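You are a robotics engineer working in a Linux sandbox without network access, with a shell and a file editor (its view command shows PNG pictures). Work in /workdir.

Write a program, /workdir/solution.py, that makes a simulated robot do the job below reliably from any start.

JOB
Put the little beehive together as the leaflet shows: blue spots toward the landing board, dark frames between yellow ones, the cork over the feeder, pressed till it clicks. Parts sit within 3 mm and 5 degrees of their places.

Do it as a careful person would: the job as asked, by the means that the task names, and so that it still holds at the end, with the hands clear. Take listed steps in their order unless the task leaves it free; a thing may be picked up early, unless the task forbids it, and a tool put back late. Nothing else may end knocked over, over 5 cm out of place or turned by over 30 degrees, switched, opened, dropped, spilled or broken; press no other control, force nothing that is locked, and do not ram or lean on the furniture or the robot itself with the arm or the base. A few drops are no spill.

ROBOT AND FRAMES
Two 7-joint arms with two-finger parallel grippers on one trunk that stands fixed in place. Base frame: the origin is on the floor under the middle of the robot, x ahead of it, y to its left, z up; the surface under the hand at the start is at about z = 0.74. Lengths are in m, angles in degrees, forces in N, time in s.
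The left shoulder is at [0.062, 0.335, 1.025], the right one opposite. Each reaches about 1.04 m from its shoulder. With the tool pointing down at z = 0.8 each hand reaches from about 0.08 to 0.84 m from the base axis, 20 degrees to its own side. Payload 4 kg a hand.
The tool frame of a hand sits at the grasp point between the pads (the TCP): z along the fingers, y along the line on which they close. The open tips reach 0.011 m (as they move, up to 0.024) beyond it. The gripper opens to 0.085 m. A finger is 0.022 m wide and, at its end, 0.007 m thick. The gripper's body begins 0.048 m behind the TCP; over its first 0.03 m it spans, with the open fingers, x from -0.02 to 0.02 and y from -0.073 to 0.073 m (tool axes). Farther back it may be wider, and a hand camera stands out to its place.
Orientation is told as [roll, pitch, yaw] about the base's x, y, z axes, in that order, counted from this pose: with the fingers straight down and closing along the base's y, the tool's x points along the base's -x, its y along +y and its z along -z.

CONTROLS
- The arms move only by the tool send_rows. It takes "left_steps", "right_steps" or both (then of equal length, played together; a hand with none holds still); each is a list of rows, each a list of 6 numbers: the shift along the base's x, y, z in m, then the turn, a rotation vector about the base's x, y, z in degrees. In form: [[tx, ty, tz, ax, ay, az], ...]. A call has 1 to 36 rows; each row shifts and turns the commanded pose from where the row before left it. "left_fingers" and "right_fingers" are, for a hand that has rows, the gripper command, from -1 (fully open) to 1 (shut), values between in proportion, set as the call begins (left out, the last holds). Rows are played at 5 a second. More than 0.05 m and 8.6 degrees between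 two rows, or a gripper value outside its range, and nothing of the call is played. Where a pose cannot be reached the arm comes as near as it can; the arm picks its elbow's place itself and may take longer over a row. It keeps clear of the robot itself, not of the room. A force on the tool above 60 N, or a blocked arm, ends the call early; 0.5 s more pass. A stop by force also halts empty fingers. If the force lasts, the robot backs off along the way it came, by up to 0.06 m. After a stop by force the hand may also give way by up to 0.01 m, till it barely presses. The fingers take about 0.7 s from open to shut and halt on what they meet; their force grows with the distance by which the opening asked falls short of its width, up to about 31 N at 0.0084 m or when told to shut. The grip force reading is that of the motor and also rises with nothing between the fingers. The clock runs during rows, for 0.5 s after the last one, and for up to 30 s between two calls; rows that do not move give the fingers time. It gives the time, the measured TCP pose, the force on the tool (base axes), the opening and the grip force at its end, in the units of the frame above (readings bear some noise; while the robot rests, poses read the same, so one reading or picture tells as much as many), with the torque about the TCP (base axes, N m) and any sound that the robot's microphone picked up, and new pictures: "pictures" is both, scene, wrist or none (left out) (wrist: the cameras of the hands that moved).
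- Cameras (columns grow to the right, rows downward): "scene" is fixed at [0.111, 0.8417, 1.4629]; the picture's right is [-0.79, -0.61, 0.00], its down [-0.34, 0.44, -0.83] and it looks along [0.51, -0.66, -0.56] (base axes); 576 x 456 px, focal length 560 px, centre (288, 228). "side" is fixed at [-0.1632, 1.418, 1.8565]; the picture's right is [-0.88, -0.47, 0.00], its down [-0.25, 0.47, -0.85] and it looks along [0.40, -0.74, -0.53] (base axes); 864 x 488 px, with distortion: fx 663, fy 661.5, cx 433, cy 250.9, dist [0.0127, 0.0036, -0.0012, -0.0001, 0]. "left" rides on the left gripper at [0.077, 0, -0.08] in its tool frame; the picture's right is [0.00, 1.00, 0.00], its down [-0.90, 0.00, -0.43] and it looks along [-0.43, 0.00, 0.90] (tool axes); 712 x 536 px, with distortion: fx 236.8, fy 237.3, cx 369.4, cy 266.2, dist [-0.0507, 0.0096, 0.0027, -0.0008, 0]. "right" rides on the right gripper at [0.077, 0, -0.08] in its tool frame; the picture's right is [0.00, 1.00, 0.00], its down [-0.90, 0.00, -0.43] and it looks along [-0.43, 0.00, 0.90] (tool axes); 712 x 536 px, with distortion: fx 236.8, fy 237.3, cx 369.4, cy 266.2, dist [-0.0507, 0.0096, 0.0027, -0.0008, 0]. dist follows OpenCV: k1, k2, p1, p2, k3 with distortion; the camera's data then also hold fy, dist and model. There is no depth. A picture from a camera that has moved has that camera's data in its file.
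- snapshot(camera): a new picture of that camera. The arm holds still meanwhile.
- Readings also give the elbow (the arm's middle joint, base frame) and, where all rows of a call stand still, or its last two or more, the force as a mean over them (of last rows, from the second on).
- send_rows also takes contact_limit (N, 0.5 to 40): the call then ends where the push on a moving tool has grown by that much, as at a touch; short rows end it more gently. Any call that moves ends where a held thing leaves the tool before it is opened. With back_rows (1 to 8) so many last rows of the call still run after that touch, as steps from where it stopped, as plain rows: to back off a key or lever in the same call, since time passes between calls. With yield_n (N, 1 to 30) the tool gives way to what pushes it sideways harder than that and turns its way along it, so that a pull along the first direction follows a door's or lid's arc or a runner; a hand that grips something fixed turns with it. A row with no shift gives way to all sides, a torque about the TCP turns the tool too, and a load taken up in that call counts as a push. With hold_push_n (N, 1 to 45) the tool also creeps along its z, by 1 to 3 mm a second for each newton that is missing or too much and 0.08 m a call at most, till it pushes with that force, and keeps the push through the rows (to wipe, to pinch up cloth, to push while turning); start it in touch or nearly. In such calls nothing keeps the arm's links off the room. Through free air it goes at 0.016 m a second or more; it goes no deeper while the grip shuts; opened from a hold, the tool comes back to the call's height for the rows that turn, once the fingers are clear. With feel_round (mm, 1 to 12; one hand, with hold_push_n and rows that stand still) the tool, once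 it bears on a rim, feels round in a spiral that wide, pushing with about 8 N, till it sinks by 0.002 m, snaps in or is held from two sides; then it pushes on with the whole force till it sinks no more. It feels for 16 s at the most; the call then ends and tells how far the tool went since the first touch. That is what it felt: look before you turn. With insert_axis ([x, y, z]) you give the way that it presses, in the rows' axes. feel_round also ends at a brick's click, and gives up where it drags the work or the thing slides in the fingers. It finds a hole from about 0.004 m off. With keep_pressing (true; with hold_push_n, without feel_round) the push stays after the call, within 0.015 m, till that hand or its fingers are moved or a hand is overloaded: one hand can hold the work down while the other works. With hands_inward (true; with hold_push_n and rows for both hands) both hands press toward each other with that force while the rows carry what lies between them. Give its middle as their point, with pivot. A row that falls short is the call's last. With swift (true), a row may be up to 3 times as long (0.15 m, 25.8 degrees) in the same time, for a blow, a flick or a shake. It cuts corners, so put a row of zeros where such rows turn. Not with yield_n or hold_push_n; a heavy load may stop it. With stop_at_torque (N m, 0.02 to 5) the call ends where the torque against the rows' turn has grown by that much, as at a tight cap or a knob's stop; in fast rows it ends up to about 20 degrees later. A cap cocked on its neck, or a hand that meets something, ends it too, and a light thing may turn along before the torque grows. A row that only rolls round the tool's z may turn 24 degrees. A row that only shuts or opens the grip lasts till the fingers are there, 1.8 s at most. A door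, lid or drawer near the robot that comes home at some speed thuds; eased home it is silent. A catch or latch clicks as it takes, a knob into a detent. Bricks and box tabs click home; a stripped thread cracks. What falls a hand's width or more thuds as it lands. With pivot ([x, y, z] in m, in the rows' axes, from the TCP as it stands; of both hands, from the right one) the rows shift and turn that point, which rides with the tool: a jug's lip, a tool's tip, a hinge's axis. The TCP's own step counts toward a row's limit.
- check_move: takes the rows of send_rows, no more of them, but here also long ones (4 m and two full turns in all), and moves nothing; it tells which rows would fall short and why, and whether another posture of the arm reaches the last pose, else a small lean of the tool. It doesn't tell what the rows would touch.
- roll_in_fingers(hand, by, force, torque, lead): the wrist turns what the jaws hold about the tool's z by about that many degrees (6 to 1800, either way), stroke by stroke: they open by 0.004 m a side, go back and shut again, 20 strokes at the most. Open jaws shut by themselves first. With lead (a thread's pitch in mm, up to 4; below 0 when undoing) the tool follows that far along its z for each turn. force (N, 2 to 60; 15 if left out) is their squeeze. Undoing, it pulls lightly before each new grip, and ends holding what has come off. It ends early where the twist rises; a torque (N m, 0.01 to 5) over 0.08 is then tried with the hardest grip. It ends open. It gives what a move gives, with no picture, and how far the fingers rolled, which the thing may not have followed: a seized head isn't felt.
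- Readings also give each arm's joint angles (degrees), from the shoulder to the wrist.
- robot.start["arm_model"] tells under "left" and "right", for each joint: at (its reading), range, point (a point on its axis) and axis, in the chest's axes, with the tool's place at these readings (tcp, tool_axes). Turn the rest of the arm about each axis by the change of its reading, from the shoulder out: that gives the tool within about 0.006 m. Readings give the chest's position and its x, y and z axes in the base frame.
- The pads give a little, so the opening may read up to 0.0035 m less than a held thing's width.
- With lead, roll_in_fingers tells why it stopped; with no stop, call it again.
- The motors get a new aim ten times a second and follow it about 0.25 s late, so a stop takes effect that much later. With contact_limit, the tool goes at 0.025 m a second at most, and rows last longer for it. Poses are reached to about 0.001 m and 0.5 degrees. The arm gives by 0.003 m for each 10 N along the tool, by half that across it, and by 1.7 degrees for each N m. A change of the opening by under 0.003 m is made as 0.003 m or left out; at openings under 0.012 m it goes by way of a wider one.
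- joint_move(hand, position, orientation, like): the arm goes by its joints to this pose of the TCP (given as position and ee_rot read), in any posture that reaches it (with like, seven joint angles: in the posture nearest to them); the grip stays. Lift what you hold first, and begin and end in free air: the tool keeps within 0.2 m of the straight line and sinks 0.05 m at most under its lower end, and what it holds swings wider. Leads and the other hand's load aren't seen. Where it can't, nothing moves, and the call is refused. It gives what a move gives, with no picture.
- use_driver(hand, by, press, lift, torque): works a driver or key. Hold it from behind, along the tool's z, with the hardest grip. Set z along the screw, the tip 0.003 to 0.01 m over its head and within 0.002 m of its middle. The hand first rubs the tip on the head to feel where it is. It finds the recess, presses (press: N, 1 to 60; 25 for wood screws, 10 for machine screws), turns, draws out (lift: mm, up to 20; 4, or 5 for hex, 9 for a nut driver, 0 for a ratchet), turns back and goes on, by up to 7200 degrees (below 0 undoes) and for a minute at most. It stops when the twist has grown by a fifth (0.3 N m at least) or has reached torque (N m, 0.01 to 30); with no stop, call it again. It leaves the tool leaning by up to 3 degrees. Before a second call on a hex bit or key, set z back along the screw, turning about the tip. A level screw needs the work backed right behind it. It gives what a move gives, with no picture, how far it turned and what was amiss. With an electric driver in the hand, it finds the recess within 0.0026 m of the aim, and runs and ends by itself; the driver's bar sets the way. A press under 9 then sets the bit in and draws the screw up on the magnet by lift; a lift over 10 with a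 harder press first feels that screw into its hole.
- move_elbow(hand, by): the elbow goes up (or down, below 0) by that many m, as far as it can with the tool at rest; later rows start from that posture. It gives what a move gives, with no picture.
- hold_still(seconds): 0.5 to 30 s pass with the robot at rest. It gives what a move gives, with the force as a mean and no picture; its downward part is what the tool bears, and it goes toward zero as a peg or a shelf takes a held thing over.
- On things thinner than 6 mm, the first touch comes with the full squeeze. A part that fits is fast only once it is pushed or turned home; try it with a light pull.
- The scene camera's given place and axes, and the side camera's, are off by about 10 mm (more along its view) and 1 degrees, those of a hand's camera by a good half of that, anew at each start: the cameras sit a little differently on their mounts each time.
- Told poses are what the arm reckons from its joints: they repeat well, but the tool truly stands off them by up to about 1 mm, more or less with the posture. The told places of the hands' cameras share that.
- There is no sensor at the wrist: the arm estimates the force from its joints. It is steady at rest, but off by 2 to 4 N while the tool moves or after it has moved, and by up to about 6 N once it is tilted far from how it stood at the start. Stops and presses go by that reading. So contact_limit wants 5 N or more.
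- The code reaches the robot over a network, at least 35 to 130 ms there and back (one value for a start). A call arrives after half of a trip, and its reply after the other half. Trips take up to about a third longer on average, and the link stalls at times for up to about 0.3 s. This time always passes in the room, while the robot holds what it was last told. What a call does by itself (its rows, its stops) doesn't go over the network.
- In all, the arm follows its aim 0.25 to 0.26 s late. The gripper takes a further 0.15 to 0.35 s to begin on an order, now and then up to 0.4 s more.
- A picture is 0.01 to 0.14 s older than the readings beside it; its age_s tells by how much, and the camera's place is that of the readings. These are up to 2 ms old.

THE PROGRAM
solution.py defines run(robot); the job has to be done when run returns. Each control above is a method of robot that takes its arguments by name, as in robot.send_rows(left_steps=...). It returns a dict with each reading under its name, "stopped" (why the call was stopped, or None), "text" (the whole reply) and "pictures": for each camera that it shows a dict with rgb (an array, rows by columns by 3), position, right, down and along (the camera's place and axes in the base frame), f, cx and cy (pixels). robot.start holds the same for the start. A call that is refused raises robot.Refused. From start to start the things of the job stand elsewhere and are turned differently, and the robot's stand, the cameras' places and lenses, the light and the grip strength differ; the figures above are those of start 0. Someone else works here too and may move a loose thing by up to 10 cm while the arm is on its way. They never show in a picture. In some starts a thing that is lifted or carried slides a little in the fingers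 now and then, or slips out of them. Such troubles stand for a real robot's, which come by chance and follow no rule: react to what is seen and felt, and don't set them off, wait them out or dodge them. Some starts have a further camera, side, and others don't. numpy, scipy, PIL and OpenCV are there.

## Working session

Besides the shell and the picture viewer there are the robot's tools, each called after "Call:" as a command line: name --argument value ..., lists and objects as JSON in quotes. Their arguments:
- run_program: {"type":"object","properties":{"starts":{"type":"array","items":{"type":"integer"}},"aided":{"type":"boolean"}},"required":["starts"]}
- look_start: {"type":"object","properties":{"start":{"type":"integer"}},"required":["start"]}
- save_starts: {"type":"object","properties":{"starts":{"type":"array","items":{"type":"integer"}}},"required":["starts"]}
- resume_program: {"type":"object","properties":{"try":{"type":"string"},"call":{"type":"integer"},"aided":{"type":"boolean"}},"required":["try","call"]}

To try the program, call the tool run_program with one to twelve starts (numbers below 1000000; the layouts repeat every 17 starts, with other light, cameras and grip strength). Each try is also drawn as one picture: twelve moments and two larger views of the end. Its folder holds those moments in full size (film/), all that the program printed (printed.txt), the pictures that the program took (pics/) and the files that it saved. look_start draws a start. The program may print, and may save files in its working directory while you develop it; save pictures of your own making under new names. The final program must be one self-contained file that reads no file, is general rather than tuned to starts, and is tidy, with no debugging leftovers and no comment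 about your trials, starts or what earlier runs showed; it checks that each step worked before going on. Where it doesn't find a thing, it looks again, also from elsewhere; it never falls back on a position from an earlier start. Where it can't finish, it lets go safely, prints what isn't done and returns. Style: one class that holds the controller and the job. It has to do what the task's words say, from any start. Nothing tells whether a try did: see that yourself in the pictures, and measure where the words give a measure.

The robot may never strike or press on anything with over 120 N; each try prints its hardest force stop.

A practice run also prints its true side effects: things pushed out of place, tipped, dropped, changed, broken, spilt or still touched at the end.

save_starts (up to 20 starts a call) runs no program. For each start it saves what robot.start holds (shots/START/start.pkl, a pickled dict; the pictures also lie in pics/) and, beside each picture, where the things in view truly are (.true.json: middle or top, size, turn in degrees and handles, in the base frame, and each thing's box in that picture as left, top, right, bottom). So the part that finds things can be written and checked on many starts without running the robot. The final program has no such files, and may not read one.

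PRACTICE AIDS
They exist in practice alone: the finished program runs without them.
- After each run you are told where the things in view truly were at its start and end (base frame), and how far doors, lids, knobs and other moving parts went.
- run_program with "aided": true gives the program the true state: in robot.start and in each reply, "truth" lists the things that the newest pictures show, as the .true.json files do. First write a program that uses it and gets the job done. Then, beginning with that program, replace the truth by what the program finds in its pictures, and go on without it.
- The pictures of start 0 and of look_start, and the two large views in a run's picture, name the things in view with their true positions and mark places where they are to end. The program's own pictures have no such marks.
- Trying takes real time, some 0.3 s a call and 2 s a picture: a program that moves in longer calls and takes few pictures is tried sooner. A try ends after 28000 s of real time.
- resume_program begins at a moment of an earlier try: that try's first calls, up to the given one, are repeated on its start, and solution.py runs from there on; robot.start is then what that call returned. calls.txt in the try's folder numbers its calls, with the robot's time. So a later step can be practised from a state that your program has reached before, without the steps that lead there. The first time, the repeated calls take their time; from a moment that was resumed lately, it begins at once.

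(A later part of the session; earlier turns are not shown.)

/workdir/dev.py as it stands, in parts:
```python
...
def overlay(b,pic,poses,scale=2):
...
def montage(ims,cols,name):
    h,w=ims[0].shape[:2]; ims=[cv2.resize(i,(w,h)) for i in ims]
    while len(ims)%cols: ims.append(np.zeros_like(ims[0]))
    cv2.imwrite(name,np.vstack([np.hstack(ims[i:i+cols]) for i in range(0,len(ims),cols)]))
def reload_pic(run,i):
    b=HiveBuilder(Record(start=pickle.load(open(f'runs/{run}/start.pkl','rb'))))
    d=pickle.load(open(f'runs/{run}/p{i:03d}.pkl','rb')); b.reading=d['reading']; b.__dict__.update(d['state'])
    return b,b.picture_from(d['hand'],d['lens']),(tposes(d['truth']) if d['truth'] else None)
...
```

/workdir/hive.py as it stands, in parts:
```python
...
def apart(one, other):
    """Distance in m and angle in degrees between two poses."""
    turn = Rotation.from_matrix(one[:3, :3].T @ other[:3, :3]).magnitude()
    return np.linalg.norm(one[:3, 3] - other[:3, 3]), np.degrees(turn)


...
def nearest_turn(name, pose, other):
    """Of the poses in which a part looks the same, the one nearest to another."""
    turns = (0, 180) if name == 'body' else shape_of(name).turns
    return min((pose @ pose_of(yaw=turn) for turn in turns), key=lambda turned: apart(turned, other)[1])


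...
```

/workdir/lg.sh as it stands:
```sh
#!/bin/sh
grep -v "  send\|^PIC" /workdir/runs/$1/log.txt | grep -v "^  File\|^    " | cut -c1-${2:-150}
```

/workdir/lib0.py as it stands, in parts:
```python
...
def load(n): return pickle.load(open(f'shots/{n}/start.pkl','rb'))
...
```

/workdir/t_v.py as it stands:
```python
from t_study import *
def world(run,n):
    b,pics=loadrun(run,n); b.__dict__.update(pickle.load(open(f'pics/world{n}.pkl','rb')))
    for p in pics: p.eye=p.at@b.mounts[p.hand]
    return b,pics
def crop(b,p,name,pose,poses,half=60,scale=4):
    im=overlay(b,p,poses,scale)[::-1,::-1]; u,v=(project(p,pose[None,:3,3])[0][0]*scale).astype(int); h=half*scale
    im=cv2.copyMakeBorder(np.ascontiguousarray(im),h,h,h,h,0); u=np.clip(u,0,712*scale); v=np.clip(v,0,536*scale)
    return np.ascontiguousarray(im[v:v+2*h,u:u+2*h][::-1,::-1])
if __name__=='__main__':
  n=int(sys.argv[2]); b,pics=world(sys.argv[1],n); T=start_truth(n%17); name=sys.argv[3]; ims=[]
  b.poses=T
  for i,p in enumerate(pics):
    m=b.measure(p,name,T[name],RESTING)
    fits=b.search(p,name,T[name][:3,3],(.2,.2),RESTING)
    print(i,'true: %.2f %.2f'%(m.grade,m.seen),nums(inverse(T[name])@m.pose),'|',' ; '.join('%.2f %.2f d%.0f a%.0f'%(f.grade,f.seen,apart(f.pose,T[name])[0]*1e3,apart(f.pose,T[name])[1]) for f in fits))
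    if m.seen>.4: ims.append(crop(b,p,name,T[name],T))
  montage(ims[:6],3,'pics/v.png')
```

Call:
run_program --starts '[23,24,25,26,27,28]' --aided true

```text
start 23: the program ran to its end; ended at 296 s after 131 calls; force stops 0; side effects: hive grid is still touched; picture: runs/020_start23/film.png
truly, at the start (base frame, m): hive floor middle [0.711, 0.155, 0.756], turned -68.0 degrees; floor slide middle [0.486, 0.142, 0.752], turned -101.0 degrees; hive body middle [0.474, 0.391, 0.791], turned -79.0 degrees; honey frame middle [0.47, -0.017, 0.793], turned -90.0 degrees; brood frame middle [0.47, -0.102, 0.793], turned -90.0 degrees; brood frame middle [0.47, -0.227, 0.793], turned -90.0 degrees; honey frame middle [0.47, -0.185, 0.793], turned -90.0 degrees; queen excluder middle [0.47, -0.143, 0.794], turned -90.0 degrees; hive feeder middle [0.47, -0.059, 0.794], turned -90.0 degrees; inner cover middle [0.773, -0.125, 0.755], turned -142.0 degrees; hive roof middle [0.717, 0.454, 0.778], turned -74.0 degrees; feed cork middle [0.705, -0.289, 0.752], turned -78.0 degrees
truly, at the end (base frame, m): hive floor middle [0.672, 0.165, 0.756], turned -82.0 degrees; floor slide middle [0.65, 0.144, 0.757], turned -82.0 degrees; hive body middle [0.675, 0.146, 0.818], turned -82.0 degrees; honey frame middle [0.47, -0.017, 0.793], turned -90.0 degrees; brood frame middle [0.47, -0.102, 0.793], turned -90.0 degrees; brood frame middle [0.47, -0.227, 0.793], turned -90.0 degrees; honey frame middle [0.47, -0.185, 0.793], turned -90.0 degrees; queen excluder middle [0.672, 0.102, 0.92], turned -82.0 degrees; hive feeder middle [0.685, 0.075, 0.819], turned -82.0 degrees; inner cover middle [0.773, -0.125, 0.755], turned -142.0 degrees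; hive roof middle [0.717, 0.454, 0.778], turned -74.0 degrees; feed cork middle [0.705, -0.289, 0.752], turned -78.0 degrees
the slide left the fingers

start 24: the program ran to its end; ended at 249 s after 108 calls; force stops 0; side effects: hive grid is still touched; picture: runs/020_start24/film.png
truly, at the start (base frame, m): hive floor middle [0.6, 0.217, 0.756], turned -90.0 degrees; floor slide middle [0.372, 0.208, 0.752], turned -90.0 degrees; hive body middle [0.381, 0.438, 0.791], turned -77.0 degrees; honey frame middle [0.37, 0.033, 0.793], turned -90.0 degrees; brood frame middle [0.37, -0.052, 0.793], turned -90.0 degrees; brood frame middle [0.37, -0.177, 0.793], turned -90.0 degrees; honey frame middle [0.37, -0.135, 0.793], turned -90.0 degrees; queen excluder middle [0.37, -0.093, 0.794], turned -90.0 degrees; hive feeder middle [0.37, -0.009, 0.794], turned -90.0 degrees; inner cover middle [0.538, -0.044, 0.755], turned -92.0 degrees; hive roof middle [0.581, 0.542, 0.778], turned -99.0 degrees; feed cork middle [0.477, -0.22, 0.752], turned -100.0 degrees; leaflet middle [0.809, 0.461, 0.873], turned -93.0 degrees
truly, at the end (base frame, m): hive floor middle [0.593, 0.223, 0.756], turned -81.0 degrees; floor slide middle [0.572, 0.201, 0.757], turned -81.0 degrees; hive body middle [0.596, 0.205, 0.818], turned -81.0 degrees; honey frame middle [0.37, 0.033, 0.793], turned -90.0 degrees; brood frame middle [0.37, -0.052, 0.793], turned -90.0 degrees; brood frame middle [0.37, -0.177, 0.793], turned -90.0 degrees; honey frame middle [0.37, -0.135, 0.793], turned -90.0 degrees; queen excluder middle [0.599, 0.162, 0.92], turned -81.0 degrees; hive feeder middle [0.607, 0.134, 0.819], turned -81.0 degrees; inner cover middle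 [0.538, -0.044, 0.755], turned -92.0 degrees; hive roof middle [0.581, 0.542, 0.778], turned -99.0 degrees; feed cork middle [0.477, -0.22, 0.752], turned -100.0 degrees; leaflet middle [0.809, 0.461, 0.873], turned -93.0 degrees; copper boiler middle [0.41, -0.84, 0.775], turned -90.0 degrees; copper column middle [0.55, -0.785, 0.765], turned -90.0 degrees

start 25: the program ran to its end; ended at 207 s after 88 calls; force stops 0; side effects: hive feeder is still touched; picture: runs/020_start25/film.png
truly, at the start (base frame, m): hive floor middle [0.716, 0.178, 0.756], turned -88.0 degrees; floor slide middle [0.513, 0.236, 0.752], turned -165.0 degrees; hive body middle [0.495, 0.498, 0.791], turned 17.0 degrees; honey frame middle [0.47, 0.033, 0.793], turned -90.0 degrees; brood frame middle [0.47, -0.052, 0.793], turned -90.0 degrees; brood frame middle [0.47, -0.177, 0.793], turned -90.0 degrees; honey frame middle [0.47, -0.135, 0.793], turned -90.0 degrees; queen excluder middle [0.47, -0.093, 0.794], turned -90.0 degrees; hive feeder middle [0.47, -0.009, 0.794], turned -90.0 degrees; inner cover middle [0.807, -0.109, 0.755], turned 100.0 degrees; hive roof middle [0.717, 0.498, 0.778], turned 94.0 degrees; feed cork middle [0.607, -0.078, 0.752], turned -58.0 degrees
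truly, at the end (base frame, m): hive floor middle [0.705, 0.215, 0.756], turned -99.0 degrees; floor slide middle [0.678, 0.2, 0.757], turned -99.0 degrees; hive body middle [0.702, 0.197, 0.818], turned -99.0 degrees; honey frame middle [0.47, 0.033, 0.793], turned -90.0 degrees; brood frame middle [0.47, -0.052, 0.793], turned -90.0 degrees; brood frame middle [0.47, -0.177, 0.793], turned -90.0 degrees; honey frame middle [0.47, -0.135, 0.793], turned -90.0 degrees; queen excluder middle [0.47, -0.093, 0.794], turned -90.0 degrees; hive feeder middle [0.692, 0.125, 0.922], turned -99.0 degrees; inner cover middle [0.807, -0.109, 0.755], turned 100.0 degrees; hive roof middle [0.717, 0.498, 0.778], turned 94.0 degrees; feed cork middle [0.607, -0.078, 0.752], turned -58.0 degrees

start 26: the program ran to its end; ended at 465 s after 219 calls; force stops 0; side effects: hive brood0 is still touched; picture: runs/020_start26/film.png
truly, at the start (base frame, m): hive floor middle [0.62, 0.202, 0.756], turned -83.0 degrees; floor slide middle [0.395, 0.185, 0.752], turned -3.0 degrees; hive body middle [0.361, 0.449, 0.791], turned -88.0 degrees; honey frame middle [0.37, 0.033, 0.793], turned -90.0 degrees; brood frame middle [0.37, -0.052, 0.793], turned -90.0 degrees; brood frame middle [0.37, -0.177, 0.793], turned -90.0 degrees; honey frame middle [0.37, -0.135, 0.793], turned -90.0 degrees; queen excluder middle [0.37, -0.093, 0.794], turned -90.0 degrees; hive feeder middle [0.37, -0.009, 0.794], turned -90.0 degrees; inner cover middle [0.562, -0.08, 0.755], turned -94.0 degrees; hive roof middle [0.558, 0.591, 0.778], turned -96.0 degrees; feed cork middle [0.504, -0.261, 0.752], turned 15.0 degrees
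truly, at the end (base frame, m): hive floor middle [0.627, 0.229, 0.756], turned -82.0 degrees; floor slide middle [0.605, 0.208, 0.757], turned -82.0 degrees; hive body middle [0.628, 0.211, 0.818], turned -82.0 degrees; honey frame middle [0.631, 0.19, 0.818], turned -82.0 degrees; brood frame middle [0.626, 0.222, 0.918], turned -82.0 degrees; brood frame middle [0.622, 0.253, 0.818], turned -83.0 degrees; honey frame middle [0.618, 0.285, 0.818], turned -82.0 degrees; queen excluder middle [0.634, 0.165, 0.819], turned -82.0 degrees; hive feeder middle [0.637, 0.14, 0.819], turned -83.0 degrees; inner cover middle [0.562, -0.08, 0.755], turned -94.0 degrees; hive roof middle [0.558, 0.591, 0.778], turned -96.0 degrees; feed cork middle [0.504, -0.261, 0.752], turned 15.0 degrees; leaflet middle [0.829, 0.448, 0.873], turned -92.0 degrees; copper boiler middle [0.41, -0.84, 0.775], turned -90.0 degrees; copper column middle [0.55, -0.785, 0.765], turned -90.0 degrees
the slide left the fingers

start 27: the program ran to its end; ended at 232 s after 100 calls; force stops 0; side effects: hive grid is still touched; picture: runs/020_start27/film.png
truly, at the start (base frame, m): hive floor middle [0.595, 0.137, 0.756], turned -101.0 degrees; floor slide middle [0.375, 0.15, 0.752], turned -84.0 degrees; hive body middle [0.358, 0.386, 0.791], turned -98.0 degrees; honey frame middle [0.37, -0.067, 0.793], turned -90.0 degrees; brood frame middle [0.37, -0.152, 0.793], turned -90.0 degrees; brood frame middle [0.37, -0.277, 0.793], turned -90.0 degrees; honey frame middle [0.37, -0.235, 0.793], turned -90.0 degrees; queen excluder middle [0.37, -0.193, 0.794], turned -90.0 degrees; hive feeder middle [0.37, -0.109, 0.794], turned -90.0 degrees; inner cover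 middle [0.75, -0.154, 0.755], turned -8.0 degrees; hive roof middle [0.57, 0.495, 0.778], turned 114.0 degrees; feed cork middle [0.548, -0.202, 0.752], turned -62.0 degrees
truly, at the end (base frame, m): hive floor middle [0.597, 0.136, 0.756], turned -101.0 degrees; floor slide middle [0.569, 0.122, 0.757], turned -101.0 degrees; hive body middle [0.593, 0.118, 0.818], turned -101.0 degrees; honey frame middle [0.37, -0.067, 0.793], turned -90.0 degrees; brood frame middle [0.37, -0.152, 0.793], turned -90.0 degrees; brood frame middle [0.37, -0.277, 0.793], turned -90.0 degrees; honey frame middle [0.37, -0.235, 0.793], turned -90.0 degrees; queen excluder middle [0.583, 0.075, 0.919], turned -101.0 degrees; hive feeder middle [0.579, 0.047, 0.819], turned -101.0 degrees; inner cover middle [0.75, -0.154, 0.755], turned -8.0 degrees; hive roof middle [0.57, 0.495, 0.778], turned 114.0 degrees; feed cork middle [0.548, -0.202, 0.752], turned -62.0 degrees; leaflet middle [0.836, 0.331, 0.873], turned -99.0 degrees

start 28: the program ran to its end; ended at 567 s after 267 calls; force stops 0; side effects: none; picture: runs/020_start28/film.png
truly, at the start (base frame, m): hive floor middle [0.639, -0.013, 0.756], turned -89.0 degrees; floor slide middle [0.445, 0.031, 0.752], turned 0.0 degrees; hive body middle [0.445, 0.254, 0.791], turned 113.0 degrees; honey frame middle [0.42, -0.167, 0.793], turned -90.0 degrees; brood frame middle [0.42, -0.252, 0.793], turned -90.0 degrees; brood frame middle [0.42, -0.377, 0.793], turned -90.0 degrees; honey frame middle [0.42, -0.335, 0.793], turned -90.0 degrees; queen excluder middle [0.42, -0.293, 0.794], turned -90.0 degrees; hive feeder middle [0.42, -0.209, 0.794], turned -90.0 degrees; inner cover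 middle [0.732, -0.246, 0.755], turned -180.0 degrees; hive roof middle [0.655, 0.327, 0.778], turned 82.0 degrees; feed cork middle [0.675, -0.409, 0.752], turned 117.0 degrees
truly, at the end (base frame, m): hive floor middle [0.642, -0.012, 0.756], turned -90.0 degrees; floor slide middle [0.618, -0.03, 0.757], turned -90.0 degrees; hive body middle [0.642, -0.03, 0.818], turned -90.0 degrees; honey frame middle [0.642, 0.045, 0.818], turned -90.0 degrees; brood frame middle [0.642, 0.012, 0.818], turned -90.0 degrees; brood frame middle [0.642, -0.02, 0.818], turned -89.0 degrees; honey frame middle [0.641, -0.051, 0.818], turned -90.0 degrees; queen excluder middle [0.642, -0.076, 0.819], turned -90.0 degrees; hive feeder middle [0.642, -0.101, 0.819], turned -90.0 degrees; inner cover middle [0.642, -0.029, 0.879], turned -90.0 degrees; hive roof middle [0.641, -0.029, 0.9], turned 91.0 degrees; feed cork middle [0.643, -0.101, 0.882], turned 106.0 degrees
```

```bash
cd /workdir; for n in 23 24 25 27; do echo "--- $n"; ./lg.sh 020_start$n 130 | grep -v "^  look\|^== take\|^=== \|Traceback\|^Runtime\|^$"; done
```

```text
--- 23
missing [] table 0.7377894880392938
SITE [657.7 108.3 737.8 | 0.0 0.0 -95.6] False []
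SITE [665.8 152.7 737.8 | 0.0 0.0 -83.4] False []
SITE [669.8 147.7 737.8 | 0.0 0.0 -82.2] True []
!!! TROUBLE the slide left the fingers
SITE [669.8 147.7 737.8 | 0.0 0.0 -82.2] True []
  held slide True chg [0.5 0.4 1.3 | 0.0 0.0 0.0] err [1.4 0.8 -0.4 | 0.1 -0.1 -0.2]
  held slide True chg [-0.0 0.0 -0.0 | -0.0 0.0 0.0] err [1.3 1.0 -1.0 | 0.1 -0.1 -0.2]
  CHECK slide g 0.84 s 0.32 [-0.1 -0.5 -1.1 | 0.0 -1.3 0.1] base g 0.98 s 0.50 err [2.0 0.6 -3.3 | 0.0 -1.3 -0.1]
  held body True chg [0.7 -0.2 -1.1 | -0.1 0.2 -0.0] err [-1.7 0.9 -2.4 | 0.1 0.3 -0.1]
  held body True chg [0.0 -0.1 -0.0 | -0.1 -0.0 -0.0] err [-1.0 0.2 -2.3 | -0.1 -0.0 0.4]
  LOWER high -0.1
  CHECK body g 0.97 s 1.00 [-0.5 0.2 -0.2 | -0.3 0.1 0.1] base g 0.67 s 0.42 err [-1.4 -0.5 -2.4 | -0.3 0.1 -0.2]
  held feeder True chg [0.1 1.1 1.5 | 2.2 -0.1 -0.0] err [1.5 -0.5 -0.7 | 2.4 0.0 -0.0]
  held feeder True chg [0.1 0.0 -0.1 | -0.2 -0.1 -0.1] err [1.8 0.4 0.7 | -0.1 -0.1 -0.1]
  LOWER high 2.8
  CHECK feeder g 0.66 s 0.91 [0.7 -0.4 0.4 | 0.8 -0.9 -0.6] base g 0.94 s 0.94 err [1.4 0.1 -1.8 | 0.8 -0.9 -0.8]
  held excluder True chg [0.0 -0.2 -1.7 | -4.5 -0.0 0.0] err [1.0 -0.8 -3.9 | -4.5 -0.0 0.6]
  held excluder True chg [0.0 -4.1 6.0 | -0.4 -0.0 -0.1] err [1.5 -5.9 6.1 | -0.5 0.1 -0.0]
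  MOVED excluder [680.6 102.7 948.0 | -0.1 0.1 98.1] [684.7 103.3 954.1 | -0.5 0.1 98.0] err [1.5 -5.9 6.1 | -0.5 0.1 -0.0]
  LOWER high 91.1
!!! TROUBLE the excluder does not sink home
--- 24
missing [] table 0.7396874657879166
SITE [600.2 214.2 739.7 | 0.0 0.0 -80.4] False []
SITE [595.1 205.1 739.7 | 0.0 0.0 -80.6] True []
  held slide True chg [0.4 0.3 1.3 | 0.1 -0.0 -0.0] err [0.1 -0.1 1.3 | 0.3 -0.0 0.4]
  held slide True chg [0.1 0.1 0.0 | 0.0 0.1 -0.0] err [1.0 0.6 1.0 | 0.3 0.0 0.3]
  CHECK slide g 0.89 s 0.34 [-0.5 -0.4 0.1 | -0.3 0.1 0.0] base g 1.00 s 0.45 err [0.3 0.1 -0.2 | -0.3 0.1 0.4]
  held body True chg [0.7 0.4 -0.5 | 0.1 -0.0 -0.1] err [-0.1 0.8 -0.0 | 0.3 -0.0 0.3]
  held body True chg [-0.0 0.3 0.1 | 0.2 -0.0 0.0] err [-1.2 1.7 -0.1 | 0.5 -0.0 0.3]
  LOWER high -0.1
  CHECK body g 0.99 s 0.97 [-0.8 0.4 -0.1 | -0.1 0.1 -0.1] base g 0.71 s 0.42 err [-1.3 0.5 -0.4 | -0.1 0.1 0.3]
  held feeder True chg [0.1 0.9 -2.3 | -0.6 -0.1 0.0] err [0.9 0.2 -2.3 | -0.6 -0.2 0.3]
  held feeder True chg [0.2 -1.0 2.0 | 0.7 -0.1 -0.1] err [1.4 -1.1 -0.3 | 0.7 -0.2 0.1]
  LOWER high -0.5
  CHECK feeder g 0.68 s 0.82 [0.3 1.2 -0.5 | 0.3 0.1 -0.0] base g 0.97 s 0.81 err [0.5 0.5 -0.8 | 0.3 0.1 0.1]
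  held excluder True chg [0.0 -0.7 4.1 | 0.5 -0.0 -0.2] err [0.8 -1.7 3.4 | 0.6 0.1 -0.2]
  held excluder True chg [0.0 0.0 -0.3 | -0.2 -0.1 -0.1] err [1.0 -0.9 3.7 | -0.0 -0.2 0.2]
  LOWER high 67.5
!!! TROUBLE the excluder does not sink home
--- 25
missing [] table 0.7395101283081857
SITE [701.5 204.0 739.5 | 0.0 0.0 -98.4] False []
SITE [701.4 196.8 739.5 | 0.0 0.0 -98.7] True []
  held slide True chg [0.5 0.4 0.4 | 0.1 0.2 -0.0] err [1.4 0.9 1.5 | 0.5 -0.1 -0.1]
  held slide True chg [-0.0 -0.0 -0.0 | 0.0 -0.0 -0.0] err [0.8 0.5 0.6 | 0.1 -0.4 0.2]
  CHECK slide g 0.85 s 0.34 [0.0 -0.2 1.3 | 0.9 -0.3 0.1] base g 1.00 s 0.39 err [0.1 0.4 0.8 | 0.9 -0.3 0.3]
  held body True chg [0.4 -0.7 -1.3 | -0.3 0.2 0.2] err [-0.4 0.5 0.2 | -0.3 0.3 0.6]
  held body True chg [-0.2 -0.3 0.2 | -0.1 0.1 0.0] err [0.1 -0.0 0.2 | 0.0 0.0 0.2]
  LOWER high -0.5
  CHECK body g 0.96 s 0.97 [-0.6 0.4 -0.0 | -0.1 0.0 -0.3] base g 0.65 s 0.36 err [0.2 0.7 -0.5 | -0.1 0.0 -0.1]
  held feeder True chg [-0.1 0.9 1.0 | 1.8 0.0 -0.2] err [-0.7 -0.3 1.2 | 1.9 0.0 -0.5]
  held feeder True chg [0.0 0.1 0.0 | 0.5 -0.1 0.2] err [-0.8 -0.0 2.1 | 0.6 0.1 0.2]
  LOWER high 64.7
!!! TROUBLE the feeder does not sink home
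--- 27
missing [] table 0.7390161592111871
SITE [591.1 119.1 739.0 | 0.0 0.0 -100.8] True []
  held slide True chg [-0.1 0.2 0.2 | -0.0 -0.0 0.0] err [-0.2 0.6 0.0 | -0.0 0.1 0.1]
  held slide True chg [0.1 0.0 -0.1 | -0.1 0.1 0.1] err [0.0 0.2 -0.8 | -0.1 0.2 0.2]
  CHECK slide g 0.88 s 0.33 [0.4 -0.0 1.5 | 0.9 0.1 -0.0] base g 0.95 s 0.37 err [0.1 1.0 0.5 | 0.9 0.1 -0.1]
  held body True chg [0.1 0.8 -0.2 | 0.4 -0.0 -0.1] err [0.6 0.7 0.2 | 0.4 -0.0 -0.0]
  held body True chg [-0.0 -0.1 -0.4 | -0.1 -0.0 0.0] err [1.1 0.6 0.0 | -0.0 0.1 0.0]
  LOWER high -0.4
  CHECK body g 0.92 s 0.98 [0.5 0.3 -0.2 | 0.3 -0.0 -0.1] base g 0.73 s 0.50 err [-0.3 -0.4 -1.1 | 0.3 -0.0 -0.3]
  held feeder True chg [0.2 0.8 0.4 | 2.0 -0.2 0.1] err [0.7 1.2 -1.1 | 2.0 -0.1 -0.0]
  held feeder True chg [-0.1 -1.0 1.3 | 0.6 0.1 -0.2] err [0.9 0.5 2.5 | 0.7 0.0 -0.3]
  LOWER high 3.4
  CHECK feeder g 0.73 s 0.90 [0.1 -0.2 -0.3 | -0.2 -0.5 -0.2] base g 0.96 s 0.84 err [0.9 1.1 -1.3 | -0.2 -0.5 -0.5]
  held excluder True chg [0.1 0.3 -0.2 | 0.2 -0.0 -0.2] err [0.1 0.6 -1.1 | 0.3 -0.0 -0.1]
  held excluder True chg [-0.5 -0.9 4.3 | 0.0 0.2 0.2] err [-0.0 -0.8 3.3 | -0.2 0.4 -0.1]
  LOWER high 4.0
!!! TROUBLE the excluder does not sink home
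```

```bash
cd /workdir && for n in 26 28; do echo "--- $n"; ./lg.sh 020_start$n 130 | grep -v "^  look\|^== take\|^=== \|Traceback\|^Runtime\|^$"; done
```

```text
--- 26
missing ['rack', 'honey frame 2'] table 0.7403131671098881
missing [] table 0.7402438826614626
SITE [620.8 213.2 740.2 | 0.0 0.0 -83.2] False []
SITE [624.5 209.1 740.2 | 0.0 0.0 -82.4] True []
!!! TROUBLE the slide left the fingers
SITE [624.5 209.1 740.2 | 0.0 0.0 -82.4] True []
  held slide True chg [-0.2 -0.2 0.5 | -0.1 -0.1 0.2] err [-0.5 -0.1 1.3 | 0.1 -0.1 -0.1]
  held slide True chg [0.1 0.0 -0.1 | 0.0 -0.0 0.0] err [0.4 -0.1 1.4 | 0.2 -0.1 -0.1]
  CHECK slide g 0.87 s 0.33 [-0.4 -0.8 -1.2 | 0.2 1.3 -0.1] base g 0.97 s 0.42 err [-0.7 -1.2 -1.0 | 0.2 1.3 0.3]
  held body True chg [-0.1 -0.4 -1.3 | 0.1 0.2 0.0] err [-0.7 -1.5 0.3 | -0.0 0.1 0.1]
  held body True chg [0.2 0.7 0.3 | 0.3 -0.3 0.0] err [0.3 -1.2 1.3 | 0.3 -0.2 0.3]
  LOWER high -0.3
  CHECK body g 0.96 s 0.97 [0.3 0.0 -0.3 | -0.1 -0.0 -0.1] base g 0.71 s 0.42 err [-0.4 -1.0 -0.1 | -0.1 -0.0 0.2]
  held feeder True chg [-0.2 1.1 0.1 | -1.3 0.2 -0.1] err [-0.1 1.9 -0.1 | -1.6 0.3 0.1]
  held feeder True chg [-0.0 -0.6 0.6 | 3.4 -0.1 0.3] err [-0.7 0.4 1.9 | 3.3 -0.1 0.5]
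  LOWER high 1.4
  CHECK feeder g 0.63 s 0.90 [0.6 0.5 -0.3 | -0.2 -0.2 -0.2] base g 0.95 s 0.77 err [0.0 2.1 -0.0 | -0.2 -0.2 -0.0]
  held excluder True chg [-0.2 -0.1 -0.5 | 0.1 0.1 -0.0] err [-0.5 1.0 -0.7 | 0.2 0.3 0.1]
  held excluder True chg [0.1 -0.1 0.0 | 0.0 -0.1 0.1] err [0.2 1.0 -0.1 | 0.2 0.2 0.2]
  LOWER high -0.9
  CHECK excluder g 0.71 s 0.82 [-1.0 1.0 1.1 | 3.0 -0.8 0.7] base g 0.99 s 0.81 err [-1.0 2.2 1.3 | 3.0 -0.8 0.8]
  held honey frame 1 True chg [-0.3 1.4 -0.3 | 1.3 0.1 -0.0] err [-1.2 1.7 -0.2 | 1.3 -0.1 0.2]
  held honey frame 1 True chg [-0.0 0.1 4.8 | 2.4 0.0 -0.1] err [-0.3 2.2 4.4 | 2.7 -0.0 0.0]
  LOWER high 3.3
  CHECK honey frame 1 g 0.90 s 0.87 [0.2 -0.1 0.1 | -0.1 -0.2 0.2] base g 0.92 s 0.77 err [-0.5 1.8 0.4 | -0.1 -0.2 -0.4]
  held honey frame 2 True chg [-0.3 -2.1 2.2 | 0.5 0.1 -0.0] err [-0.1 -1.0 2.7 | 0.2 0.2 0.1]
  held honey frame 2 True chg [0.0 2.6 -1.7 | -0.9 0.0 0.1] err [-0.5 1.5 1.2 | -0.9 0.1 0.2]
  LOWER high 0.3
  CHECK honey frame 2 g 0.86 s 0.88 [0.6 0.2 -0.6 | 0.4 -0.2 -0.1] base g 0.98 s 0.85 err [-0.2 1.8 -0.4 | 0.4 -0.2 0.2]
  held brood frame 1 True chg [-0.3 -0.9 2.6 | 3.9 0.1 0.1] err [-0.6 -0.7 3.1 | 3.8 -0.0 0.5]
  held brood frame 1 True chg [-0.1 0.2 0.1 | 1.3 0.0 0.1] err [-0.3 1.4 6.3 | 1.5 -0.1 0.6]
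  LOWER high 3.5
  CHECK brood frame 1 g 0.72 s 0.88 [0.3 0.0 0.8 | -0.4 -0.3 -0.4] base g 0.86 s 0.87 err [-0.2 1.0 1.1 | -0.4 -0.3 0.3]
  held brood frame 2 True chg [-0.3 0.9 -0.3 | -0.7 0.2 -0.1] err [0.2 1.3 0.3 | -0.8 0.2 -0.3]
  held brood frame 2 True chg [-0.4 -1.2 5.7 | 0.1 0.1 -0.2] err [-0.8 -0.3 5.7 | 0.1 0.4 -0.5]
  LOWER high 5.8
!!! TROUBLE the brood frame 2 does not sink home
--- 28
missing ['rack', 'excluder'] table 0.7396947889877451
missing [] table 0.7391777031235319
SITE [639.4 -31.6 739.2 | 0.0 0.0 -89.4] True []
  held slide True chg [0.3 -0.6 -0.3 | 0.1 -0.0 0.1] err [0.9 -0.0 0.4 | 0.3 -0.1 -0.2]
  held slide True chg [0.1 0.1 -0.0 | -0.1 0.1 0.0] err [0.9 0.2 1.1 | -0.6 0.2 -0.1]
  CHECK slide g 0.73 s 0.36 [-0.7 -0.3 1.8 | -0.6 -1.2 0.2] base g 1.00 s 0.38 err [1.4 0.7 1.0 | -0.6 -1.2 0.7]
  held body True chg [0.1 -1.4 -0.6 | -1.0 -0.0 -0.2] err [0.4 -0.7 0.7 | -0.8 -0.3 0.2]
  held body True chg [0.0 -0.3 0.2 | -0.2 -0.0 0.0] err [0.6 -0.8 0.5 | -0.3 -0.3 0.2]
  LOWER high 1.5
  CHECK body g 0.99 s 0.89 [0.1 -0.2 0.3 | -0.3 0.0 -0.0] base g 0.66 s 0.58 err [0.5 0.0 -0.6 | -0.3 0.0 0.3]
  held feeder True chg [-0.5 -0.3 0.9 | 1.7 0.2 -0.0] err [-0.6 -0.7 1.1 | 1.7 0.3 0.2]
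  held feeder True chg [0.1 0.6 -1.8 | -1.4 -0.2 -0.1] err [-1.4 0.2 0.8 | -1.5 -0.0 0.3]
  LOWER high -0.1
  CHECK feeder g 0.72 s 0.88 [0.2 0.7 -0.6 | 0.2 -0.6 0.1] base g 0.96 s 0.84 err [-1.6 -0.2 -1.4 | 0.2 -0.6 0.5]
  held excluder True chg [-0.4 0.5 -0.5 | 0.0 0.2 -0.2] err [-0.8 -0.1 -0.4 | 0.0 0.4 0.2]
  held excluder True chg [-0.1 0.1 0.1 | -0.1 0.1 0.1] err [-1.2 0.4 -0.9 | -0.0 0.3 0.3]
  LOWER high 0.3
  CHECK excluder g 0.73 s 0.86 [-0.9 -0.0 0.1 | -0.0 -0.2 0.0] base g 0.94 s 0.81 err [-1.0 0.1 -0.7 | -0.0 -0.2 0.4]
  held honey frame 1 True chg [-0.3 -0.1 0.2 | 3.5 0.3 -0.3] err [-0.1 -0.5 -0.6 | 3.5 0.3 0.1]
  held honey frame 1 True chg [-0.1 0.1 0.2 | 0.5 0.1 0.0] err [0.0 1.5 2.8 | 0.8 0.3 -0.4]
  LOWER high 2.1
  CHECK honey frame 1 g 0.85 s 0.90 [0.5 -0.5 -0.2 | -0.3 0.0 -0.0] base g 0.94 s 0.82 err [-0.4 0.2 -1.0 | -0.3 0.0 0.4]
  held honey frame 2 True chg [-0.5 -0.3 1.0 | -0.4 0.3 -0.0] err [-1.5 -0.6 0.7 | -0.5 0.1 -0.5]
  held honey frame 2 True chg [-0.1 -1.0 0.3 | 0.9 0.1 0.1] err [-0.7 -1.3 1.7 | 0.9 0.5 -0.4]
  LOWER high 2.5
  CHECK honey frame 2 g 0.99 s 0.77 [0.6 0.5 1.0 | 0.4 0.1 0.0] base g 0.93 s 0.82 err [-1.3 0.0 0.2 | 0.4 0.1 0.4]
  held brood frame 1 True chg [-0.2 0.9 3.9 | 2.0 0.1 -0.0] err [0.1 0.5 2.8 | 2.1 0.2 0.1]
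  held brood frame 1 True chg [-0.1 -0.6 -3.7 | 0.3 0.0 0.0] err [0.0 0.9 1.3 | 0.1 0.0 0.1]
  LOWER high 1.8
  CHECK brood frame 1 g 0.78 s 0.92 [-0.2 -0.4 0.2 | -0.1 0.1 -0.2] base g 0.97 s 0.94 err [-0.4 0.7 -0.6 | -0.1 0.1 0.1]
  held brood frame 2 True chg [-0.5 0.4 -1.1 | 0.9 0.4 -0.1] err [-1.2 -0.2 -1.1 | 0.9 0.3 -0.1]
  held brood frame 2 True chg [0.0 -0.1 0.2 | 0.0 -0.0 0.0] err [-0.9 0.6 0.1 | -0.1 0.2 -0.5]
  LOWER high 0.2
  CHECK brood frame 2 g 0.86 s 0.81 [-0.3 -0.5 1.3 | 0.3 -0.0 0.3] base g 0.87 s 0.78 err [-1.4 -0.1 0.5 | 0.3 -0.0 -0.3]
  held cover True chg [0.4 0.3 1.1 | 0.3 -0.2 0.2] err [0.9 0.4 0.2 | 0.3 -0.1 -0.3]
  held cover True chg [-0.1 -0.0 0.0 | 0.1 -0.0 -0.0] err [1.2 0.3 0.1 | 0.1 -0.1 0.3]
  LOWER high 0.7
  CHECK cover g 0.90 s 0.85 [-0.6 0.1 0.5 | 0.2 -0.0 -0.1] base g 0.00 s 0.00 err [1.1 0.5 -0.3 | 0.2 -0.0 0.2]
  held cork True chg [-1.1 -0.4 0.6 | -0.2 1.3 0.0] err [0.2 -1.3 -0.3 | -0.2 1.1 14.3]
  held cork True chg [0.8 -0.2 1.0 | -0.1 -0.0 -0.0] err [1.2 -1.1 0.5 | 0.1 0.1 14.3]
  LOWER high 2.6
  CHECK cork g 0.86 s 0.75 [-0.1 -0.3 1.2 | -0.9 1.1 -0.2] base g 0.87 s 0.80 err [0.2 -1.8 -0.4 | -0.9 1.1 14.2]
  held roof True chg [-1.2 -0.0 0.4 | 0.6 0.2 -0.1] err [-0.1 0.1 0.4 | 0.8 0.4 0.4]
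  held roof True chg [-0.0 -0.0 -0.1 | 0.0 0.1 -0.0] err [0.1 -0.7 -0.2 | 0.1 0.2 -0.5]
  LOWER high 0.3
  CHECK roof g 0.96 s 0.91 [0.8 1.0 -0.1 | 0.7 0.1 0.1] base g 0.00 s 0.00 err [0.6 0.1 -0.9 | 0.7 0.1 -0.5]
```

```bash
cd /workdir && for n in 23 26; do grep -B4 "TROUBLE the slide" runs/020_start$n/log.txt | sed 's/J \[[^]]*\]//' | cut -c1-200; grep -A7 "TROUBLE the slide" runs/020_start$n/log.txt | grep look; done; for n in 24 25; do grep -B11 "TROUBLE" runs/020_start$n/log.txt | sed 's/J \[[^]]*\]//' | cut -c1-170; done
```

```text
  send r 2 None  [413.0 155.2 793.1 | -0.1 13.9 169.4] F [0.6, -1.2, 0.4] g 0.036   
  send r 10 None {'contact_limit': 8} [413.4 155.1 767.9 | 0.0 13.9 169.4] F [-0.2, -0.5, 0.8] g 0.036   
  send r 3 0  [413.5 155.2 768.1 | -0.1 13.9 169.3] F [0.2, -1.2, 1.0] g 0.0139   
  send r 6 None  [414.3 154.8 806.7 | -0.1 13.9 169.3] F [0.6, -0.4, 0.5] g 0.0  stopped in row 5 (right hand): the held thing left the tool; the commanded pose is now the 
!!! TROUBLE the slide left the fingers
  look slide g 0.95 s 1.00 chg [-0.6 -1.3 0.0 | 0.0 0.0 -0.1] err [0.7 1.7 -2.2 | 0.0 0.0 0.2]
  send r 10 None {'contact_limit': 8} [391.4 116.6 768.2 | 0.0 -0.1 -93.2] F [0.2, -0.2, 1.4] g 0.0368   
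  send r 3 0  [391.4 116.7 768.3 | 0.1 -0.1 -93.2] F [2.3, 1.3, 3.3] g 0.014   
  send r 4 None  [390.6 116.4 782.9 | 0.1 -0.2 -93.2] F [0.3, 1.5, 1.7] g 0.014   
  send r 23 None  [405.1 113.9 825.1 | 0.0 0.0 -98.9] F [-0.7, 1.2, 3.8] g 0.0  stopped in row 5 (right hand): the held thing left the tool; the commanded pose is now the 
!!! TROUBLE the slide left the fingers
  look slide g 0.97 s 1.00 chg [-21.5 -10.4 0.0 | 0.0 0.0 5.8] err [-0.7 -0.2 0.2 | 0.0 0.0 -0.1]
  look body g 0.94 s 0.97 chg [-0.0 0.3 0.0 | 0.0 0.0 0.0] err [-0.4 0.6 -0.3 | 0.0 0.0 0.2]
  held excluder True chg [0.0 -0.7 4.1 | 0.5 -0.0 -0.2] err [0.8 -1.7 3.4 | 0.6 0.1 -0.2]
  send l 4 None  [601.9 161.9 979.8 | -0.1 0.3 -170.5] F [-0.2, 0.9, -2.7] g 0.008   
PIC 33 left [601.9 161.9 979.8 | -0.1 0.3 -170.5] t 242.0
  look body g 0.93 s 0.90 chg [-0.3 -0.5 0.0 | 0.0 0.0 -0.0] err [-0.7 0.1 -0.3 | 0.0 0.0 0.2]
  held excluder True chg [0.0 0.0 -0.3 | -0.2 -0.1 -0.1] err [1.0 -0.9 3.7 | -0.0 -0.2 0.2]
  send l 2 None  [601.1 161.6 974.8 | -0.1 0.3 -170.5] F [0.6, 1.4, -1.9] g 0.008   
  send l 26 None {'contact_limit': 8} [601.5 161.5 939.2 | -0.1 0.3 -170.5] F [1.0, -0.6, -1.7] g 0.008  stopped in row 10 (left hand): the force on the tool changed by a
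  send l 19 None {'contact_limit': 8} [601.7 160.9 938.3 | 0.0 0.1 -170.6] F [0.0, -0.1, -1.5] g 0.008  stopped in row 3 (left hand): the force on the tool changed by as 
  LOWER high 67.5
  send l 7 None  [601.1 162.4 974.7 | -0.1 0.6 -170.6] F [0.2, 0.9, -2.1] g 0.008   
!!! TROUBLE the excluder does not sink home
  look body g 0.97 s 0.91 chg [0.2 -0.2 0.0 | 0.0 0.0 0.1] err [0.4 0.5 -0.5 | 0.0 0.0 0.0]
  held feeder True chg [-0.1 0.9 1.0 | 1.8 0.0 -0.2] err [-0.7 -0.3 1.2 | 1.9 0.0 -0.5]
  send l 5 None  [685.1 126.3 983.8 | 0.1 15.8 171.2] F [0.9, 3.3, -0.5] g 0.0081   
PIC 28 left [685.1 126.3 983.8 | 0.1 15.8 171.2] t 199.4
  look body g 0.87 s 0.56 chg [0.7 0.4 0.0 | 0.0 0.0 0.1] err [1.1 1.0 -0.5 | 0.0 0.0 0.1]
  held feeder True chg [0.0 0.1 0.0 | 0.5 -0.1 0.2] err [-0.8 -0.0 2.1 | 0.6 0.1 0.2]
  send l 2 None  [685.7 125.7 979.0 | -0.2 16.1 171.1] F [0.8, 2.6, -1.0] g 0.0081   
  send l 26 None {'contact_limit': 8} [686.8 126.0 940.2 | 0.1 16.8 171.3] F [0.3, 1.0, 0.1] g 0.0081  stopped in row 11 (left hand): the force on the tool changed by as 
  send l 19 None {'contact_limit': 8} [685.9 126.2 939.9 | -0.1 16.4 170.7] F [1.9, 0.3, 1.3] g 0.0081  stopped in row 3 (left hand): the force on the tool changed by as 
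  LOWER high 64.7
  send l 7 None  [685.2 125.3 979.1 | -0.2 15.6 171.2] F [0.7, 1.2, -1.3] g 0.0081   
!!! TROUBLE the feeder does not sink home
```

```bash
cd /workdir && cat > t9.py <<'EOF'
from t_v import *
ims=[]
for run,i in (('020_start24',33),('020_start25',28),('020_start26',53),('020_start24',32)):
    b,p,T=reload_pic(run,i); n=b.load.name; P=b.poses[n]
    t=nearest_turn(n,min([t for k,t in T.items() if k.rstrip(' 12')==n.rstrip(' 12')],key=lambda t:apart(t,P)[0]),P)
    im=overlay(b,p,{n:t,'body':b.poses['body']},3); ims.append(im[450:1250,600:1450])
montage(ims,2,'pics/v.png')
EOF
grep -B3 "held brood frame 1 True chg .-0.1 0.2" runs/020_start26/log.txt | grep PIC; python t9.py
```

```text
PIC 62 left [618.9 252.5 983.4 | -0.2 3.7 -172.6] t 415.5Traceback (most recent call last):
  File "/workdir/t9.py", line 4, in <module>
    b,p,T=reload_pic(run,i); n=b.load.name; P=b.poses[n]
                               ^^^^^^^^^^^
AttributeError: 'NoneType' object has no attribute 'name'
```

View /workdir/pics/v.png

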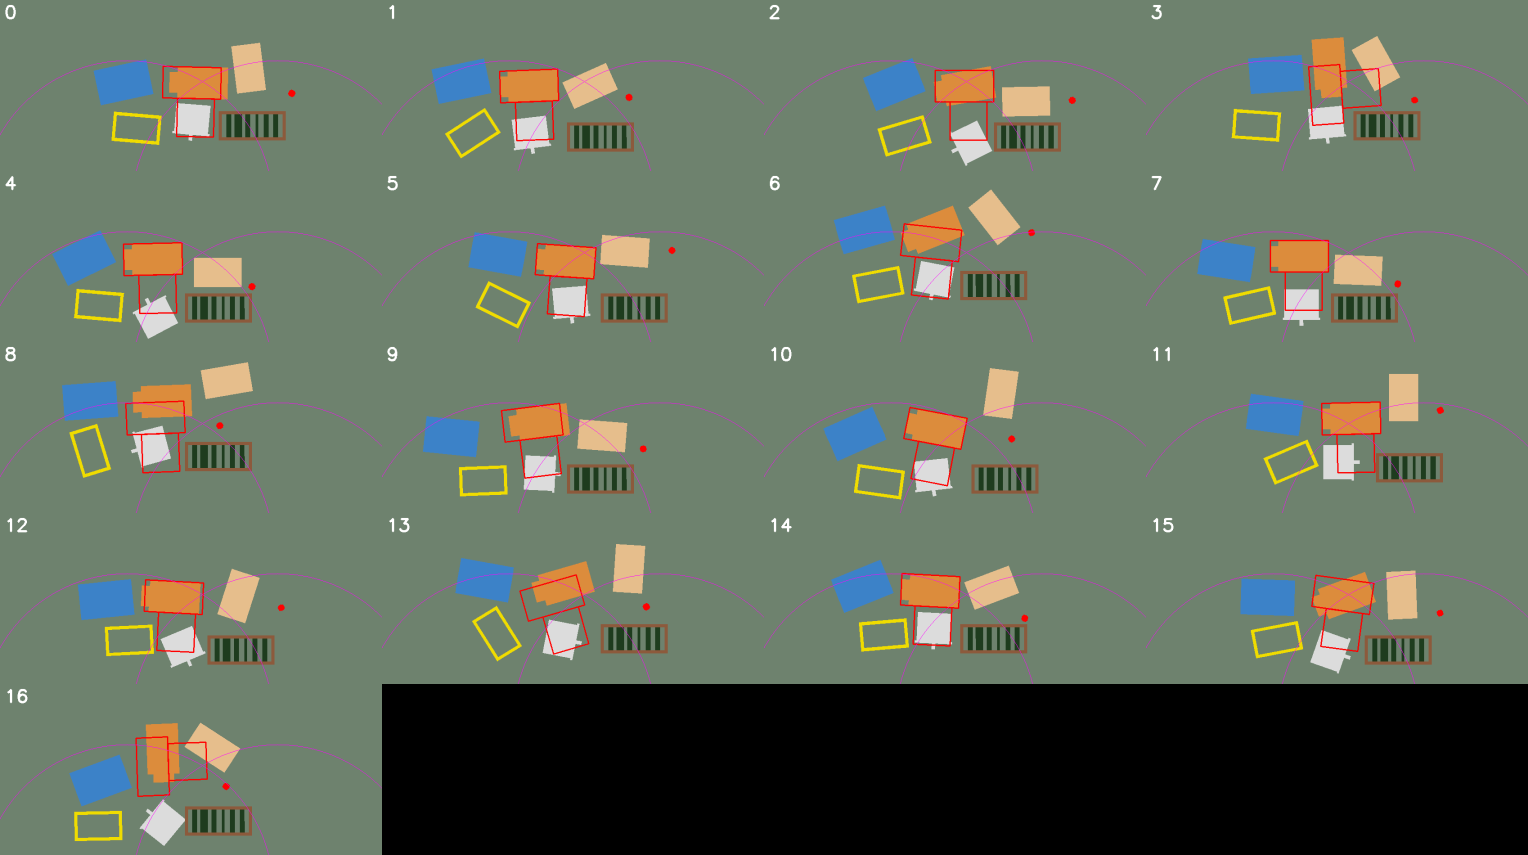

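```bash
cd /workdir && sed -i "s/('020_start26',53)/('020_start26',62)/" t9.py && python t9.py
```

```text
(no output)
```

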